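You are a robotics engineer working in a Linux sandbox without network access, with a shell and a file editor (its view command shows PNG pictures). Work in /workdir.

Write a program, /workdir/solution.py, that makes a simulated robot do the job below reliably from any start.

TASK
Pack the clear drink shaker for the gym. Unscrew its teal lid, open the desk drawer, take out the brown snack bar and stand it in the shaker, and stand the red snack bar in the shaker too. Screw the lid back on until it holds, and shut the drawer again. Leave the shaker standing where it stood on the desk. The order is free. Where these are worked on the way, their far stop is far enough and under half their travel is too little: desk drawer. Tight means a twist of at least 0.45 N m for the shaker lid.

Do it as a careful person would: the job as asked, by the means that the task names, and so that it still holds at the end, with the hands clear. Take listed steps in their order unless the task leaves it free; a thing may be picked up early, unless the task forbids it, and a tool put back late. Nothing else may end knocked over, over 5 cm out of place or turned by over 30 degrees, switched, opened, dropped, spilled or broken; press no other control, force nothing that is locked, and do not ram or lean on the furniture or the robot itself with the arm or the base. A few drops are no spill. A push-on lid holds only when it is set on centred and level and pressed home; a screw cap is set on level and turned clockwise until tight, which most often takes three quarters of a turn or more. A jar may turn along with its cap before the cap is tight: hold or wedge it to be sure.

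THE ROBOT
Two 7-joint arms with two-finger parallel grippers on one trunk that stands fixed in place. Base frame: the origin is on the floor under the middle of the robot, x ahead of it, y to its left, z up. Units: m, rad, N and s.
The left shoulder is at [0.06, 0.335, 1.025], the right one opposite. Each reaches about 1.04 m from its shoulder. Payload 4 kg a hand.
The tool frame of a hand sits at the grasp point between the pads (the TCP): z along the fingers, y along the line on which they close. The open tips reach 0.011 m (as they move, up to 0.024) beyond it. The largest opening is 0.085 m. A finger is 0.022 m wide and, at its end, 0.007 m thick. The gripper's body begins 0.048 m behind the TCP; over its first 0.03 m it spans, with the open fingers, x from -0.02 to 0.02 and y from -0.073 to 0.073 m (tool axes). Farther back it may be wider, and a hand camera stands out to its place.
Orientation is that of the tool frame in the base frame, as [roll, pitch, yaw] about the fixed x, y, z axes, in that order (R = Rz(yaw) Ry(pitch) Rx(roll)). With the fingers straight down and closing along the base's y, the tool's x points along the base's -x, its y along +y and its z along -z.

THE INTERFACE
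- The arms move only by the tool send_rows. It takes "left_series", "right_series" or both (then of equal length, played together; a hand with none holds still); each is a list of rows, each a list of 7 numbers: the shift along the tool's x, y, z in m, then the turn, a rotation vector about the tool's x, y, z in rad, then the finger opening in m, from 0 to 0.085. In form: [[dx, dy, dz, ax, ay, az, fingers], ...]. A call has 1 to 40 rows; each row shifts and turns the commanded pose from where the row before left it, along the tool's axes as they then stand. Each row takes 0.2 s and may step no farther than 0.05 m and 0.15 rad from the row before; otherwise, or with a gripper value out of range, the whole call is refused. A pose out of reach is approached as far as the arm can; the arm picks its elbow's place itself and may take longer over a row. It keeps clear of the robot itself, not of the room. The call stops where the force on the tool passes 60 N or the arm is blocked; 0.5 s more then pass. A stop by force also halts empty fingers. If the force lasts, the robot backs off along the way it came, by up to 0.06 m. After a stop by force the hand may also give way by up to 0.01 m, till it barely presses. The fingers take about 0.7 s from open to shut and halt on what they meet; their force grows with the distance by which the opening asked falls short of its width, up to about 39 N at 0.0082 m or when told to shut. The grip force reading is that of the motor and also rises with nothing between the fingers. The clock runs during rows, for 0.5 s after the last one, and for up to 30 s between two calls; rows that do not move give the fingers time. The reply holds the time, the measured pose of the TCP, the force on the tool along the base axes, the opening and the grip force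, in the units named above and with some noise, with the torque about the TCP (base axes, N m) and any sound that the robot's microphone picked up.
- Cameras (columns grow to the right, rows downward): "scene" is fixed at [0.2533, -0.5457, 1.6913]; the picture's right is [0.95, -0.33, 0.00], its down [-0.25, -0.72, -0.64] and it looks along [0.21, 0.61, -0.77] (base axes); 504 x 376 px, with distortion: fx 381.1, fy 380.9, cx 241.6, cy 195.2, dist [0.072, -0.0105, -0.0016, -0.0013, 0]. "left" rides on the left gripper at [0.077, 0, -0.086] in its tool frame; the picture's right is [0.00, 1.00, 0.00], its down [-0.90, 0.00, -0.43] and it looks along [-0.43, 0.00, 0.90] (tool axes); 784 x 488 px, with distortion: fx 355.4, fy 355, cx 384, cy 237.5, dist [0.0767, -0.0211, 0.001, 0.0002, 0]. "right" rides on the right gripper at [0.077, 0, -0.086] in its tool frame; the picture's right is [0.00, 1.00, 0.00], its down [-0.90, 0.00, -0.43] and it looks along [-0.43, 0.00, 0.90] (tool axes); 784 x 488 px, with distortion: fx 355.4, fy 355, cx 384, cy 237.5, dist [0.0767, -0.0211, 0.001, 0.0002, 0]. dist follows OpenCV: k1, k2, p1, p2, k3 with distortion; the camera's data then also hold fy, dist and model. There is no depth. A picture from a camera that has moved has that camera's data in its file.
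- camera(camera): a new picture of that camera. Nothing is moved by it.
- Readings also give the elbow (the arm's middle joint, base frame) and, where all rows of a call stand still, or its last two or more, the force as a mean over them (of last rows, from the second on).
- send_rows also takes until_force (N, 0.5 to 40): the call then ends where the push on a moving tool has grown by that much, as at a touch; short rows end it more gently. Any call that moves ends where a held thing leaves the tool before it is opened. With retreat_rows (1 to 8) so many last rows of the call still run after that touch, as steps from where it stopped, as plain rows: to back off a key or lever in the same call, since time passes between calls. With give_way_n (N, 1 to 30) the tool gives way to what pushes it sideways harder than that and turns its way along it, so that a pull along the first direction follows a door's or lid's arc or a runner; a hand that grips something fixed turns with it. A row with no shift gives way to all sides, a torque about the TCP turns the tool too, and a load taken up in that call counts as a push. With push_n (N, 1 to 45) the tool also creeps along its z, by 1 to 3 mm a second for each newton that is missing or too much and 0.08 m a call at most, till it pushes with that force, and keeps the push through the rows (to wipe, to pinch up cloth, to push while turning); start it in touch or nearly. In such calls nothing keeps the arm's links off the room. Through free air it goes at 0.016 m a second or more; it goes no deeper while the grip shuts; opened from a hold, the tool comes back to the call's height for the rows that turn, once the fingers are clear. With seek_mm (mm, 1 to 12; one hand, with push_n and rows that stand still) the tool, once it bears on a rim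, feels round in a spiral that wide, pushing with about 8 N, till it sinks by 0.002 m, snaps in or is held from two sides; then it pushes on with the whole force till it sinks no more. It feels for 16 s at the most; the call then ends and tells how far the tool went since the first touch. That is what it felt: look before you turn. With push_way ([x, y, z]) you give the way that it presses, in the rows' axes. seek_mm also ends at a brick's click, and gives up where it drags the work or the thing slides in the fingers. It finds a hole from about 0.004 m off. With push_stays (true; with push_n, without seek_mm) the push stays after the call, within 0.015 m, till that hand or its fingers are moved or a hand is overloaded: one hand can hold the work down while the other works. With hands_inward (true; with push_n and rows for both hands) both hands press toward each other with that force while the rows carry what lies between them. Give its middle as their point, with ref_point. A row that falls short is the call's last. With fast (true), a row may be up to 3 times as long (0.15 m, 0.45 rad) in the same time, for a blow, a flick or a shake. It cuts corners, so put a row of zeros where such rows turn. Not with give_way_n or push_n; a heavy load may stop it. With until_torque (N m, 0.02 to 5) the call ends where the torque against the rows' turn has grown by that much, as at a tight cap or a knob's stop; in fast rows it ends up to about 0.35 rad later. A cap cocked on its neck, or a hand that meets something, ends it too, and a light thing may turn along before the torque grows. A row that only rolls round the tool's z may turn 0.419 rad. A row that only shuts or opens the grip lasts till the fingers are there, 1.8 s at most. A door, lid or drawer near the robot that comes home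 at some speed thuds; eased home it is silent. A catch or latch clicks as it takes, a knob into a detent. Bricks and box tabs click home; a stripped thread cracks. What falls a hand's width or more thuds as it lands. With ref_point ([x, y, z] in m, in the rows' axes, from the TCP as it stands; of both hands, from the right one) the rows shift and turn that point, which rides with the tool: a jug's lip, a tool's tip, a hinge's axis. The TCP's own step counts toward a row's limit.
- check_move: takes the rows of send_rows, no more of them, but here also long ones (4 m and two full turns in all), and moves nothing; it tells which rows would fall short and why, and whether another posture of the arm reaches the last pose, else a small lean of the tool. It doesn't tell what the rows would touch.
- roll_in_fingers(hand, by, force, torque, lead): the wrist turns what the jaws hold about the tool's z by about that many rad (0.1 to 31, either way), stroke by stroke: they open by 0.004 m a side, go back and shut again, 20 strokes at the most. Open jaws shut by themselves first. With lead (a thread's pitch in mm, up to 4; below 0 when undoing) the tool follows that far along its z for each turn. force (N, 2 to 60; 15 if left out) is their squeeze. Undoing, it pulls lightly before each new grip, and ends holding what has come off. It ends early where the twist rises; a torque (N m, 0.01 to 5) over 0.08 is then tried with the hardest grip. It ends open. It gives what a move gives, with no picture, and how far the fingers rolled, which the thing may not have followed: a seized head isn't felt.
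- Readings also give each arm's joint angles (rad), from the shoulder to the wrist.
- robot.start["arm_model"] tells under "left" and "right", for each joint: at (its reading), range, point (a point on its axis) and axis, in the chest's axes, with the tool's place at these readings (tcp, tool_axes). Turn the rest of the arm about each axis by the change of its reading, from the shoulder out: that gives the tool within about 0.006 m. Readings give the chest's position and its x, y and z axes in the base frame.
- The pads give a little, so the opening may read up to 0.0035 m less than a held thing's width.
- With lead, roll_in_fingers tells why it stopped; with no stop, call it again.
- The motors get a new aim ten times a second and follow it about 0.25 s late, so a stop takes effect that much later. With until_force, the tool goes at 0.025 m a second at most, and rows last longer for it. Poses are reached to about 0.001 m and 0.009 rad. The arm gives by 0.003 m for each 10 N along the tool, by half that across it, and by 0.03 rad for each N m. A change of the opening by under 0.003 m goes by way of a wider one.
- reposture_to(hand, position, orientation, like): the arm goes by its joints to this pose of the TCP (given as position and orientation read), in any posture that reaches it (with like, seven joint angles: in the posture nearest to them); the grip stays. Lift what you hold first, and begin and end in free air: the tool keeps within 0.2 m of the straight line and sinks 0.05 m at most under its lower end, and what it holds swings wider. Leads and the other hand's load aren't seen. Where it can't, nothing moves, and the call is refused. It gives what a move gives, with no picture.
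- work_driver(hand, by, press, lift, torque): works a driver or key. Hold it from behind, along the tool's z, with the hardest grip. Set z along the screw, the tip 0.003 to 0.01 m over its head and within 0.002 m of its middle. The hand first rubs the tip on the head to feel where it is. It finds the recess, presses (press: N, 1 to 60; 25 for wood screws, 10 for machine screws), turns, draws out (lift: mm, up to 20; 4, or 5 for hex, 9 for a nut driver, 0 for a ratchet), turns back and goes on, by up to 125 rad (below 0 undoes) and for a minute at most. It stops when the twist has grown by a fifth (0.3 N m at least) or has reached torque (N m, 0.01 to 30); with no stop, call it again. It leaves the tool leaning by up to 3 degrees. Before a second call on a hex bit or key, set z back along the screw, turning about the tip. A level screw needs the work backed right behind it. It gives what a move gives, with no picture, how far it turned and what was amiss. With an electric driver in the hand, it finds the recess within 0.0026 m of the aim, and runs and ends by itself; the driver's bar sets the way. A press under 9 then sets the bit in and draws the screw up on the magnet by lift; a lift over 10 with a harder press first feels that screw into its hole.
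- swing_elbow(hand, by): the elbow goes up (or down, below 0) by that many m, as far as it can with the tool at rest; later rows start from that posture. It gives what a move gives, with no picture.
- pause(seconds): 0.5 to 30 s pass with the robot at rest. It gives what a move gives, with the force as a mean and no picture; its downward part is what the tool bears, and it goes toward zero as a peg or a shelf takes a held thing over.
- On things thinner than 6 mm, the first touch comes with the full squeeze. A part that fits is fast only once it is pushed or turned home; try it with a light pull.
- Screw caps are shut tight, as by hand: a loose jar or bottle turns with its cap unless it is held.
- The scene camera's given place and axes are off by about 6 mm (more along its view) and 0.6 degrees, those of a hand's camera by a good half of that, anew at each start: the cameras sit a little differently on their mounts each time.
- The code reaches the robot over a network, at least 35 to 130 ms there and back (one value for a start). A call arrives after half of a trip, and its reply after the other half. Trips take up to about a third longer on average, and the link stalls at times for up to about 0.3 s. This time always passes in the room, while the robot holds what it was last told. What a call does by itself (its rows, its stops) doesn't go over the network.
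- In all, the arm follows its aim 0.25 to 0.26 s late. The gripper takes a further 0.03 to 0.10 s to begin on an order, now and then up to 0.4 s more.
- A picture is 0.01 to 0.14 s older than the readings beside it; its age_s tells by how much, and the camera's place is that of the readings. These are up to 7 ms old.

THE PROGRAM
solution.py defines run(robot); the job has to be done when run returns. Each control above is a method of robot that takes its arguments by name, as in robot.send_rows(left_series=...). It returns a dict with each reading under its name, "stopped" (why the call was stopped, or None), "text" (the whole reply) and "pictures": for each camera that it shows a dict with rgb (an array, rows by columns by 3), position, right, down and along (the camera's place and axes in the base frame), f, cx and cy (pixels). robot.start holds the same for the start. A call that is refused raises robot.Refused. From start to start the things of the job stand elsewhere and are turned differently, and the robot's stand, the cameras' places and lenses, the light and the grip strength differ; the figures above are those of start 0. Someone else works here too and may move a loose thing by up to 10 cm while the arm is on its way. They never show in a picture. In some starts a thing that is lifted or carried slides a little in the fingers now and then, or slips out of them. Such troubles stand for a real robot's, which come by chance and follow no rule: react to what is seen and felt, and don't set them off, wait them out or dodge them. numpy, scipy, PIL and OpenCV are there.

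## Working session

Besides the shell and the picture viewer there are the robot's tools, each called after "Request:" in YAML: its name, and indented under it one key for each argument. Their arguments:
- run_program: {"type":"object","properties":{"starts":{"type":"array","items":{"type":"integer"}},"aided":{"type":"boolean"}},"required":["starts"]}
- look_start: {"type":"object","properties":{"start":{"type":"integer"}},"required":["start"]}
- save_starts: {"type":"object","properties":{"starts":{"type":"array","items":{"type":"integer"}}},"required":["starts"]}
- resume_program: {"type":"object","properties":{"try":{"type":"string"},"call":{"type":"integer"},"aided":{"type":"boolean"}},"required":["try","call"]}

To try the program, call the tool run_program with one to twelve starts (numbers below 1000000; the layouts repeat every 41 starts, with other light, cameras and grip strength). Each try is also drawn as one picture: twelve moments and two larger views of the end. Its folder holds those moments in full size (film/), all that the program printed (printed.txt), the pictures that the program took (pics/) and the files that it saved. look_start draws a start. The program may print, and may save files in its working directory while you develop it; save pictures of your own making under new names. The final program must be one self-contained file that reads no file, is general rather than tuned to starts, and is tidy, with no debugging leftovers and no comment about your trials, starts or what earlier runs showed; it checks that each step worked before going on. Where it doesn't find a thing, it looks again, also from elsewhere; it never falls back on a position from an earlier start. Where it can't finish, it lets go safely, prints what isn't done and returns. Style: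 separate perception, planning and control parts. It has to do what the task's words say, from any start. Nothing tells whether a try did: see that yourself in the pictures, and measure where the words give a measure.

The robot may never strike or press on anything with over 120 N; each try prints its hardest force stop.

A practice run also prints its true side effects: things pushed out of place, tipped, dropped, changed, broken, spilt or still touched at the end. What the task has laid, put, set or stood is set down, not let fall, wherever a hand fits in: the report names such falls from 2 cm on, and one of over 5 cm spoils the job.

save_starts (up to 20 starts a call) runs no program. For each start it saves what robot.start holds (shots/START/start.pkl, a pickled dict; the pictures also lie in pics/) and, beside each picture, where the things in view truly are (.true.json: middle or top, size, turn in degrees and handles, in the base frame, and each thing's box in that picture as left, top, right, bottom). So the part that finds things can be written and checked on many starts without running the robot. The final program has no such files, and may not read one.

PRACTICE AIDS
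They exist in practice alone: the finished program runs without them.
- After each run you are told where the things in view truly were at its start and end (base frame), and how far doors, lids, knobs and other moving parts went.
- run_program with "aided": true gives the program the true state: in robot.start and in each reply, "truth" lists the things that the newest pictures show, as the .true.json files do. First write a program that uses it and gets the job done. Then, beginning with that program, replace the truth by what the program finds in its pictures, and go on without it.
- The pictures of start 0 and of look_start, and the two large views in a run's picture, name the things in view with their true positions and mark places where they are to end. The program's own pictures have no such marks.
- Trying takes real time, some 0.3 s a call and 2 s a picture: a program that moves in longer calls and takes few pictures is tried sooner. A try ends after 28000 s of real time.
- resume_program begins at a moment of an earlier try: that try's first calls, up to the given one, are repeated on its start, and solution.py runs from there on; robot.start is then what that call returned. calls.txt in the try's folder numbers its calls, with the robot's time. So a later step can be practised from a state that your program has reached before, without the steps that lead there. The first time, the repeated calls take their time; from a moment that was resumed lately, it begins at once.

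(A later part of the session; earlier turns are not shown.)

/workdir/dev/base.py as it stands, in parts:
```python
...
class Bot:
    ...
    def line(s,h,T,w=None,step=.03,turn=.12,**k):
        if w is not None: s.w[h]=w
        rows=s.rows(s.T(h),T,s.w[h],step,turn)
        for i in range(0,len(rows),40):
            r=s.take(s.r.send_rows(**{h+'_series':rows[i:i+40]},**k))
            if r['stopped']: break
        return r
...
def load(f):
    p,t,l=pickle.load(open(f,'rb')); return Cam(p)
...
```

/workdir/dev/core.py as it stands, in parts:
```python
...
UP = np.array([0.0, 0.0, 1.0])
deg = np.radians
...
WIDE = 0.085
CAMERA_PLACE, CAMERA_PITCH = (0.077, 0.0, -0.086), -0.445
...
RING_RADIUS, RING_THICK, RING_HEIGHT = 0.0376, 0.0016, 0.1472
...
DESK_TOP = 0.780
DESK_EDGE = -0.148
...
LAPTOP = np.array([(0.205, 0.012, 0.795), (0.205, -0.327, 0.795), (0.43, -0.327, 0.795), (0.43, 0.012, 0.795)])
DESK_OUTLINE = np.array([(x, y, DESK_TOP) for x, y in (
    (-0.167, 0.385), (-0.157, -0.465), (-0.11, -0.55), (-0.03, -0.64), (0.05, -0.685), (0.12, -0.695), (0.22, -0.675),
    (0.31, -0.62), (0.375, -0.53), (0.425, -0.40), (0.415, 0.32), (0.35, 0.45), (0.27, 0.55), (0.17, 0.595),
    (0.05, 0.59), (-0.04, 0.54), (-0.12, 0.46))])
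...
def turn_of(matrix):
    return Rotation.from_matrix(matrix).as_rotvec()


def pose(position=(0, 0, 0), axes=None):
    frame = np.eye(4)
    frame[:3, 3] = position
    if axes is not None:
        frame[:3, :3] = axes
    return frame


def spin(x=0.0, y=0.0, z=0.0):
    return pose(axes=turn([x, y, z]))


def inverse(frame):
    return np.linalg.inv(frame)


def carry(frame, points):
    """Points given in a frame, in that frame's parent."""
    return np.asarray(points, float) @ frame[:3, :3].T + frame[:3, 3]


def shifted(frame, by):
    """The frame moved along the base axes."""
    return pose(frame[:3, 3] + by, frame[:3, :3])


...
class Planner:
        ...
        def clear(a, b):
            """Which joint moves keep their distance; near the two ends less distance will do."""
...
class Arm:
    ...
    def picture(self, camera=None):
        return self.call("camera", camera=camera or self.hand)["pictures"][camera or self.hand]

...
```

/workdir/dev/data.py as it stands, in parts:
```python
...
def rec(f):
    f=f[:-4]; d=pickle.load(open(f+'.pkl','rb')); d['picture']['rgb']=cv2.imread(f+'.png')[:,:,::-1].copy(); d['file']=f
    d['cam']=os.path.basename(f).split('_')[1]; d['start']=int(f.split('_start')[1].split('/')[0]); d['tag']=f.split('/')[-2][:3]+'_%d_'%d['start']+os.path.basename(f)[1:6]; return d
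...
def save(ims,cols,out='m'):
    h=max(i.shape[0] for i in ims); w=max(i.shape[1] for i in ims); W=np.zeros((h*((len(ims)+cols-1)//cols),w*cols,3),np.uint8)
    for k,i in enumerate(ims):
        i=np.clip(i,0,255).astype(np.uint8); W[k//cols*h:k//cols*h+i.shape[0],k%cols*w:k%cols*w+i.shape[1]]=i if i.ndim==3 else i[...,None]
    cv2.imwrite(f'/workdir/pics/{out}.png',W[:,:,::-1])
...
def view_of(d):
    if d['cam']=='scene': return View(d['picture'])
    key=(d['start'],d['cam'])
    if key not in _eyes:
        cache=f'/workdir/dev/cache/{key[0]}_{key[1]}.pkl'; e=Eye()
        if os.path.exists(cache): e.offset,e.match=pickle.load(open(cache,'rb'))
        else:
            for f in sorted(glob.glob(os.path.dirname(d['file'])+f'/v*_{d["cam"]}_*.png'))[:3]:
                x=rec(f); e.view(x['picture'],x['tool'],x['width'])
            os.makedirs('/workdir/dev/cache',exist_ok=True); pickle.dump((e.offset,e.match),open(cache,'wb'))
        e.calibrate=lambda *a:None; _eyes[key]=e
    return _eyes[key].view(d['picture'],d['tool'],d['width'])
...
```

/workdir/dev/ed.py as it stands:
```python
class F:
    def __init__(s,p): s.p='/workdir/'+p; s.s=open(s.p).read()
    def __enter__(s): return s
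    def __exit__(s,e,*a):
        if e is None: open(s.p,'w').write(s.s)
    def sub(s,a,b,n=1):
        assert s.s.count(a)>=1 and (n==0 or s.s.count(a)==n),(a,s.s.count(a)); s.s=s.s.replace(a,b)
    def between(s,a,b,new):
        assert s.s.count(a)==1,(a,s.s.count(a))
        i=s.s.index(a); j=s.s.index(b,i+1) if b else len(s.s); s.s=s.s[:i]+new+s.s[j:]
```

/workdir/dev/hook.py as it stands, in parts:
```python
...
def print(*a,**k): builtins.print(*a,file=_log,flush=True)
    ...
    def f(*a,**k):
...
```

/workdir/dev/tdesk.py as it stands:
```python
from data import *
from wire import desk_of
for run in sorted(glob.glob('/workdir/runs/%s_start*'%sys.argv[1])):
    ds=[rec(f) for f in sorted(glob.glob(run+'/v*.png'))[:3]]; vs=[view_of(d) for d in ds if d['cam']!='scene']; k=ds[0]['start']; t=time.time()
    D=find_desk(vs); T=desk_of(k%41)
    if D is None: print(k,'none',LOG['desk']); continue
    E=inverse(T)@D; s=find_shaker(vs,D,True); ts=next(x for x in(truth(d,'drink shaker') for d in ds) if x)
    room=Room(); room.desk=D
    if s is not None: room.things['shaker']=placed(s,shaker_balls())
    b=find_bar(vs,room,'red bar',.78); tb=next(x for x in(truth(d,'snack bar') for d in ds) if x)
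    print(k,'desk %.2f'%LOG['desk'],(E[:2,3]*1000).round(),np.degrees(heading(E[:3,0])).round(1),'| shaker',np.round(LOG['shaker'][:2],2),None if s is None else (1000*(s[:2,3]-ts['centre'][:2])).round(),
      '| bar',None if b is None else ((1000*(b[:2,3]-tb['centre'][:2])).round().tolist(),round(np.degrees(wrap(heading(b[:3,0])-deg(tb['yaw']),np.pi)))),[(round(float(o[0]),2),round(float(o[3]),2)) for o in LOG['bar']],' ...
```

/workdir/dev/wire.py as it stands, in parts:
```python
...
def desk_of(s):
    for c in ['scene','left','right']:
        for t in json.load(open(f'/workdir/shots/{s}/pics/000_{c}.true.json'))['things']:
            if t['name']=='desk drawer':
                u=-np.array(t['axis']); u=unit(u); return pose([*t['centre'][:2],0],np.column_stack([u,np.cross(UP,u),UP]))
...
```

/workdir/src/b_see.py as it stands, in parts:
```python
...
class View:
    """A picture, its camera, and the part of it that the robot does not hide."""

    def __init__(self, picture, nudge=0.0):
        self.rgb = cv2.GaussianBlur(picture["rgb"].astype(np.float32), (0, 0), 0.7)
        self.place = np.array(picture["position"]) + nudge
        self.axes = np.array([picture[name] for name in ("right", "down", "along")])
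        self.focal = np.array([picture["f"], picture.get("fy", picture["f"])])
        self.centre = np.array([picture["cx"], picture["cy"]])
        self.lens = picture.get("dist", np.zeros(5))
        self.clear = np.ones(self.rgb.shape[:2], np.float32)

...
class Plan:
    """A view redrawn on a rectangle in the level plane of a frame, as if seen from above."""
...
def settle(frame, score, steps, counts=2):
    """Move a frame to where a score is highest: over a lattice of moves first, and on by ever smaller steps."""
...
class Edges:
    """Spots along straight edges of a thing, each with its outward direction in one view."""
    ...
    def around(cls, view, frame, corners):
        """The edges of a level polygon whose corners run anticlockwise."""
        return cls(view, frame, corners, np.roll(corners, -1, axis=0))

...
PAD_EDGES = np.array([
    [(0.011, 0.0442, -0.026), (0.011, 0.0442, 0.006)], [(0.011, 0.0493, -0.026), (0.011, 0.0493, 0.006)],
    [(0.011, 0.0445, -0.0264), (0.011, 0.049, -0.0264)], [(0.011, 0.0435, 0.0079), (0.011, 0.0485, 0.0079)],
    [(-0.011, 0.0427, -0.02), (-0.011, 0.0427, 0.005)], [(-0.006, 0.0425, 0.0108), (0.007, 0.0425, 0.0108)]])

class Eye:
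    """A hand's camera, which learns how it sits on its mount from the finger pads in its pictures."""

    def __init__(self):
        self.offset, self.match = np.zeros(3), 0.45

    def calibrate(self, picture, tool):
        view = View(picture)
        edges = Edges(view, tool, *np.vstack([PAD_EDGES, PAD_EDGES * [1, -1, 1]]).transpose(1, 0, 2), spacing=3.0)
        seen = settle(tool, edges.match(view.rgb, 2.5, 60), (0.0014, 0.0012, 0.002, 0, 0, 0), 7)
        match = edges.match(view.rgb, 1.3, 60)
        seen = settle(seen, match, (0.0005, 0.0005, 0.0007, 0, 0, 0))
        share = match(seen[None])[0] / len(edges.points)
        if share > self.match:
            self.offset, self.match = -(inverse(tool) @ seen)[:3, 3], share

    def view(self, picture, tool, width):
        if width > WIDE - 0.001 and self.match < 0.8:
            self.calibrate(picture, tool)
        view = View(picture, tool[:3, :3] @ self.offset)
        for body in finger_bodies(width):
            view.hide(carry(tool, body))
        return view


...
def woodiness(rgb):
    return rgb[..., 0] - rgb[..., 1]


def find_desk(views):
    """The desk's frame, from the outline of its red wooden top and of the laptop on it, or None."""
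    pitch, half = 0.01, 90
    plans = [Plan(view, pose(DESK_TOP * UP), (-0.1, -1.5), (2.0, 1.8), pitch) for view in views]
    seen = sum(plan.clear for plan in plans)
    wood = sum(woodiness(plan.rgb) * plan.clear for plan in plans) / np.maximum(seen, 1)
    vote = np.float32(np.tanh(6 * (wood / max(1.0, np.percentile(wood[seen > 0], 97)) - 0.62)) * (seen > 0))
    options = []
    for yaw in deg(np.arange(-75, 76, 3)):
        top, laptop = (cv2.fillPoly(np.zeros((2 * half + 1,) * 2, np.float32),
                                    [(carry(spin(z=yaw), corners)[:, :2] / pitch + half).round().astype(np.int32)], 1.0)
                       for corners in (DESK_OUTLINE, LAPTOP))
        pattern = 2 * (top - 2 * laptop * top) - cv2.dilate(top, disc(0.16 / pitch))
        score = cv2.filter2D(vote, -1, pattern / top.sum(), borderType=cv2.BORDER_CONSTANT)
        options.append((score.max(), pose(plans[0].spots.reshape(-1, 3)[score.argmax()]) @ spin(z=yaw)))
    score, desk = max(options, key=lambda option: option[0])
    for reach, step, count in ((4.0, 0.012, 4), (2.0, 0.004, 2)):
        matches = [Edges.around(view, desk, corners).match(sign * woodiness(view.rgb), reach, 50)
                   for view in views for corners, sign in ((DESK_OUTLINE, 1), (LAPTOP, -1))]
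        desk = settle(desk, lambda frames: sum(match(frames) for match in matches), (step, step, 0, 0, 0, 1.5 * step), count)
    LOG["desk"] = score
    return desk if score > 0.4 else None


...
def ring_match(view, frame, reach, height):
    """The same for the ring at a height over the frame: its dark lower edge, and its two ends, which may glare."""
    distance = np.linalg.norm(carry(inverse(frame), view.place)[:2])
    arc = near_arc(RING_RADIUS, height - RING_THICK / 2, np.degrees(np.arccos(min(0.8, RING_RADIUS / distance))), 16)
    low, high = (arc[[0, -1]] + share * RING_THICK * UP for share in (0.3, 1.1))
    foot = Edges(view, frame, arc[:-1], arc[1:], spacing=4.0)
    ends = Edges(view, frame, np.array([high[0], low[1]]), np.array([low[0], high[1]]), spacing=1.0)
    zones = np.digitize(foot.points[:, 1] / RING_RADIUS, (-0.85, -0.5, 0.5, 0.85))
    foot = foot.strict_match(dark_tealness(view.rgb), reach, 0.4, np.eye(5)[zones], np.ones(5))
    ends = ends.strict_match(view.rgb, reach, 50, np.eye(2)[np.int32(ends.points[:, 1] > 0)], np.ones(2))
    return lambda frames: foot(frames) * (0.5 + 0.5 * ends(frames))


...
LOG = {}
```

```bash
cd /workdir/dev && python - <<'E'
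from ed import F
with F('src/b_see.py') as f:
    f.sub("def __init__(self, picture, nudge=0.0):","def __init__(self, picture, correction=np.eye(4)):")
    f.sub('''        self.place = np.array(picture["position"]) + nudge
        self.axes = np.array([picture[name] for name in ("right", "down", "along")])
''','''        self.place = carry(correction, picture["position"])
        self.axes = np.array([picture[name] for name in ("right", "down", "along")]) @ correction[:3, :3].T
''')
    f.between("class Eye:","        for body in finger_bodies",'''class Eye:
    """A hand's camera, which learns how it sits on its mount from the finger pads in its pictures."""

    def __init__(self):
        self.correction, self.match = np.eye(4), 0.45

    def calibrate(self, picture, tool):
        view, ahead = View(picture), spin(y=CAMERA_PITCH)
        pads = carry(inverse(ahead), np.vstack([PAD_EDGES, PAD_EDGES * [1, -1, 1]]))
        edges = Edges(view, tool @ ahead, pads[:, 0], pads[:, 1], spacing=3.0)
        seen = settle(tool @ ahead, edges.match(view.rgb, 2.5, 60), (0.0013, 0.0012, 0.002, 0, 0, 0), 7)
        match = edges.match(view.rgb, 1.3, 60)
        seen = settle(seen, match, (0.0004, 0.0004, 0.0007, 0, 0, 0.004), 3)
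        share = match(seen[None])[0] / len(edges.points)
        if share > self.match:
            self.correction, self.match = ahead @ inverse(seen) @ tool, share

    def view(self, picture, tool, width):
        if width > WIDE - 0.001 and self.match < 0.8:
            self.calibrate(picture, tool)
        view = View(picture, tool @ self.correction @ inverse(tool))
''')
with F('dev/data.py') as f: f.sub("e.offset","e.correction",0)
E
rm cache/*; cd ..; ./build; cd dev; python tsh.py hand >/tmp/b; python tsh.py stand > /tmp/a &  python tdesk.py 02[23] | cut -d'|' -f1 >/tmp/c; wait; tail -n 22 /tmp/a /tmp/b /tmp/c; python - <<'E'
from data import *
print(np.array([[np.degrees(turn_of(c[:3,:3])[2]),m] for c,m in (pickle.load(open(f,'rb')) for f in sorted(glob.glob('cache/*')))]).T.round(2))
E
```

```text
==> /tmp/a <==
013_0_213_l [0.08 0.   1.   0.18  nan  nan  nan  nan]
018_12_139_r [ 0.16  0.    0.97  0.71  3.4  -0.07  0.    0.  ]
018_12_267_r [0.16 0.   0.98 0.73 3.12 0.29 0.   0.  ]
018_8_057_l [0.08 1.   1.   0.16  nan  nan  nan  nan]
018_8_188_l [0.08 0.   1.   0.18  nan  nan  nan  nan]
018_8_312_l [0.08 0.   1.   0.37 6.92 3.91 0.45 0.  ]
023_45_065_r [0.08 1.   1.   0.2   nan  nan  nan  nan]
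023_45_346_r [0.08 0.   1.   0.19  nan  nan  nan  nan]
023_45_398_r [0.08 0.   1.   0.18  nan  nan  nan  nan]
023_45_450_r [0.08 0.   1.   0.17  nan  nan  nan  nan]
023_45_510_r [0.08 0.   1.   0.18  nan  nan  nan  nan]
023_45_560_r [0.08 0.   1.   0.18  nan  nan  nan  nan]
0.70 s each
0 0 54 min [1.   0.17] max [1.   0.82] median [1.   0.39 0.42 0.02 0.05 0.  ] sd [1.14 0.79 0.43 0.  ]
0 1 25 min [1.   0.16] max [1.   0.82] median [ 1.    0.61  0.5  -0.05  0.08  0.  ] sd [0.58 0.62 0.42 0.  ]
0.11 0 58 min [0.9  0.44] max [0.99 0.85] median [0.98 0.74 0.9  0.29 0.   0.  ] sd [0.99 0.56 0.   0.  ]
0.11 1 25 min [0.83 0.61] max [1.   0.79] median [ 1.    0.73 -0.46  0.1   0.    0.  ] sd [0.58 0.47 0.   0.  ]
0.2 0 55 min [0.66 0.45] max [1.   0.95] median [0.99 0.86 2.76 0.24 0.   0.  ] sd [1.22 0.56 0.   0.  ]
0.2 1 25 min [0.82 0.69] max [1.   0.95] median [0.93 0.9  1.87 0.22 0.   0.  ] sd [1.42 0.4  0.   0.  ]

==> /tmp/b <==
017_20_100_l [0.08 1.   1.   0.72 0.87 0.61 0.11 0.29]
017_20_132_l [ 0.08  1.    1.    0.75  0.91  0.26 -0.32  0.76]
018_1_253_l [0.08 0.   1.   0.2   nan  nan  nan  nan]
018_1_297_l [ 0.08  0.    1.    0.43  7.51  1.14 -4.73  5.37]
018_12_311_r [ 0.08  0.    1.    0.5   2.99 -0.39 -2.65  3.36]
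018_15_056_l [ 0.09  1.    1.    0.54  3.19 -0.66 -1.96  1.71]
018_17_188_r [ 0.08  0.    1.    0.42  4.83 -0.17 -3.28  4.19]
018_8_057_l [0.08 1.   1.   0.2   nan  nan  nan  nan]
018_8_188_l [0.08 0.   1.   0.16  nan  nan  nan  nan]
018_8_268_l [0.08 0.   1.   0.19  nan  nan  nan  nan]
018_8_312_l [0.08 0.   1.   0.19  nan  nan  nan  nan]
023_45_065_r [0.08 1.   1.   0.19  nan  nan  nan  nan]
023_45_346_r [0.08 0.   1.   0.2   nan  nan  nan  nan]
023_45_398_r [0.08 0.   1.   0.18  nan  nan  nan  nan]
023_45_450_r [0.08 0.   1.   0.18  nan  nan  nan  nan]
023_45_510_r [0.08 0.   1.   0.18  nan  nan  nan  nan]
023_45_560_r [0.08 0.   1.   0.19  nan  nan  nan  nan]
1.88 s each
0 0 54 min [0.99 0.16] max [1.  0.8] median [ 1.    0.44  0.53  0.04 -0.25  0.57] sd [1.35 0.58 0.99 1.19]
0 1 25 min [1.   0.19] max [1.   0.77] median [ 1.    0.59  0.67 -0.04  0.07  0.16] sd [0.83 0.66 0.72 0.68]

==> /tmp/c <==
42 desk 0.92 [-9. 14.] -1.5 
44 desk 0.97 [ 0. -2.] 0.2 
50 desk 0.91 [-14.  -5.] 0.4 
51 desk 0.96 [-4.  2.] -0.6 
53 desk 0.97 [-15.   7.] 0.7 
54 desk 0.94 [-9. -7.] 0.4 
55 desk 0.90 [-16.  12.] -0.2 
61 desk 0.73 [6. 7.] -1.0 
62 desk 1.02 [-8. -8.] 0.1 
71 desk 1.07 [-8. -7.] 0.9 
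78 desk 1.01 [-1.  2.] 0.3 
80 desk 0.96 [-13.  -7.] 0.7 
45 desk 1.07 [-5.  2.] -0.1 
83 desk 0.94 [-4. 13.] -2.5 
[[ 0.31 -0.05  0.05  0.36 -0.31 -0.05 -0.05  0.    0.21 -0.31  0.16 -0.16  0.1   0.21 -0.16 -0.05  0.05  0.05  0.41  0.1  -0.21 -0.   -0.1  -0.26  0.   -0.16  0.41 -0.26 -0.   -0.21  0.36  0.16
  -0.26  0.26  0.1  -0.1   0.    0.21 -0.21  0.05 -0.21 -0.    0.1  -0.31 -0.05  0.21  0.36 -0.31  0.41  0.16  0.21  0.26]
 [ 0.81  0.81  0.78  0.89  0.81  0.85  0.74  0.69  0.84  0.79  0.79  0.76  0.7   0.82  0.81  0.83  0.9   0.9   0.77  0.86  0.86  0.9   0.74  0.88  0.93  0.85  0.76  0.91  0.92  0.9   0.9   0.82
   0.89  0.84  0.84  0.8   0.65  0.86  0.89  0.84  0.77  0.81  0.74  0.91  0.78  0.92  0.8   0.9   0.89  0.91  0.84  0.79]]
```

```bash
cd /workdir/dev && python - <<'E'
from ed import F
with F('src/b_see.py') as f:
    f.sub("zones = np.digitize(foot.points[:, 1] / RING_RADIUS, (-0.85, -0.5, 0.5, 0.85))","zones = np.digitize(foot.points[:, 1] / arc[0, 1], (-0.8, -0.45, 0.45, 0.8))")
    f.sub('''def find_desk(views):''','''def squared_up(views, desk):
    """The desk's frame, turned so that the lines of its front edge run along y."""
    turns, sharpness = deg(np.arange(-4, 4.01, 0.1)), []
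    for yaw in turns:
        edge = shifted(desk @ pose([DESK_EDGE, -0.04, 0]) @ spin(z=yaw), DESK_TOP * UP)
        plans = [Plan(view, edge, (-0.07, -0.4), (0.03, 0.4), 0.002) for view in views]
        steps = [np.tanh(np.diff(np.log(plan.rgb[..., 0] + 10)) / 0.15) * plan.clear[:, 1:] * plan.clear[:, :-1]
                 for plan in plans]
        sharpness.append(sum(np.sum(step.mean(0) ** 2) for step in steps))
    return desk @ spin(z=turns[np.argmax(sharpness)])


def find_desk(views):''')
    f.between("    for reach, step, count in ((4.0","    LOG[\"desk\"]",'''    for reach, step, count, turning in ((4.0, 0.012, 4, 1.5), (2.0, 0.004, 4, 0.0)):
        matches = [Edges.around(view, desk, corners).match(sign * woodiness(view.rgb), reach, 50)
                   for view in views for corners, sign in ((DESK_OUTLINE, 1), (LAPTOP, -1))]
        desk = settle(desk, lambda frames: sum(match(frames) for match in matches),
                      (step, step, 0, 0, 0, turning * step), count)
        if turning:
            desk = squared_up(views, desk)
''')
with F('dev/tdesk.py') as f:
    f.sub("for f in sorted(glob.glob(run+'/v*.png'))[:3]]","for f in sorted(glob.glob(run+'/v*.png'))[:2 if run.split('/')[-1]>'023' else 3]]")
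E
cd ..; ./build; cd dev; python tsh.py hand >/tmp/b & python tdesk.py 02[23] | cut -d'|' -f1 >/tmp/c; wait; python tsh.py stand > /tmp/a & python - <<'E'
from data import *
from wire import desk_of
S=0;N=0
for run in sorted(glob.glob('/workdir/runs/02[23]_start*')):
    for f in sorted(glob.glob(run+'/v*.png'))[:2 if '023_' in run else 3]:
        d=rec(f)
        if d['cam']=='scene': continue
        p=Plan(view_of(d),shifted(desk_of(d['start']%41),.78*UP),(-.25,-.75),(.5,.65),.001); S=S+p.rgb*p.clear[...,None]; N=N+p.clear
im=(S/np.maximum(N,1)[...,None]).astype(np.uint8); 
for c in (DESK_OUTLINE,LAPTOP*[1,1,0]+[0,0,.78]):
    for q in c: cv2.circle(im,tuple(((q[:2]-[-.25,-.75])*1000).round().astype(int).tolist()),2,(0,0,255),-1)
for x in range(50,750,100): cv2.line(im,(x,0),(x,15),(0,255,0)); cv2.putText(im,str(x-250),(x,28),0,.4,(0,255,0))
for y in range(50,1400,100): cv2.line(im,(0,y),(15,y),(0,255,0)); cv2.putText(im,str(y-750),(16,y),0,.4,(0,255,0))
save([im],1)
E
wait; tail -n 16 /tmp/a /tmp/b /tmp/c
```

```text
==> /tmp/a <==
018_11_154_l [0.24 0.   0.79 0.74 5.4  1.14 0.   0.  ]
018_12_139_r [ 0.16  0.    0.97  0.73  3.4  -0.07  0.    0.  ]
018_12_267_r [0.16 0.   0.98 0.75 3.12 0.29 0.   0.  ]
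018_16_297_l [ 0.16  0.    0.96  0.52  7.66 -1.24  0.    0.  ]
018_16_335_r [ 0.24  0.    0.8   0.45 10.62  1.51  0.    0.  ]
018_16_337_r [ 0.16  0.    0.97  0.7  -3.3  -0.24  0.    0.  ]
020_16_137_l [ 0.15  0.    0.96  0.45 15.56 -0.66  0.    0.  ]
020_20_143_l [0.24 0.   0.73 0.75 5.32 0.24 0.   0.  ]
0.72 s each
0 0 54 min [1.   0.45] max [1.   0.86] median [1.   0.65 0.47 0.19 0.13 0.  ] sd [0.64 0.63 0.42 0.  ]
0 1 25 min [1.   0.53] max [1.   0.85] median [ 1.    0.71  0.54 -0.    0.15  0.  ] sd [0.64 0.68 0.41 0.  ]
0.11 0 58 min [0.9  0.45] max [0.99 0.86] median [0.98 0.76 0.9  0.23 0.   0.  ] sd [2.45 0.63 0.   0.  ]
0.11 1 25 min [0.83 0.61] max [1.   0.79] median [ 1.    0.73 -0.46  0.1   0.    0.  ] sd [0.58 0.47 0.   0.  ]
0.2 0 55 min [0.66 0.45] max [1.   0.95] median [0.99 0.87 2.81 0.27 0.   0.  ] sd [1.65 0.59 0.   0.  ]
0.2 1 25 min [0.82 0.69] max [1.   0.95] median [0.93 0.9  1.87 0.22 0.   0.  ] sd [1.42 0.4  0.   0.  ]

==> /tmp/b <==
017_20_100_l [0.08 1.   1.   0.75 0.87 0.66 0.08 0.29]
018_12_142_r [ 0.08  0.    1.    0.46  3.29 -0.   -2.48  3.18]
018_8_057_l [ 0.08  1.    1.    0.51  0.77 -0.    0.18  0.93]
0.99 s each
0 0 54 min [0.99 0.41] max [1.   0.86] median [ 1.    0.65  0.52  0.11 -0.12  0.54] sd [0.65 0.62 0.57 0.74]
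0 1 25 min [1.   0.51] max [1.   0.82] median [ 1.    0.69  0.69 -0.    0.03  0.29] sd [0.74 0.76 0.59 0.57]

==> /tmp/c <==
42 desk 0.92 [-13.  -0.] 0.8 
44 desk 0.97 [ 1. -2.] 0.9 
50 desk 0.91 [-18.  -3.] 1.1 
51 desk 0.96 [-4. -5.] 0.7 
53 desk 0.97 [-16.   6.] 0.7 
54 desk 0.94 [-10.  -3.] 1.0 
55 desk 0.90 [-21.  -0.] 1.3 
61 desk 0.73 [ 0. -3.] 1.2 
62 desk 1.02 [ -8. -12.] 0.9 
71 desk 1.07 [-9. -7.] 0.8 
78 desk 1.01 [-1. -1.] 0.9 
80 desk 0.96 [-14.  -8.] 0.9 
45 desk 1.05 [-6.  1.] 0.9 
83 desk 0.96 [-15.  17.] 0.8 
```

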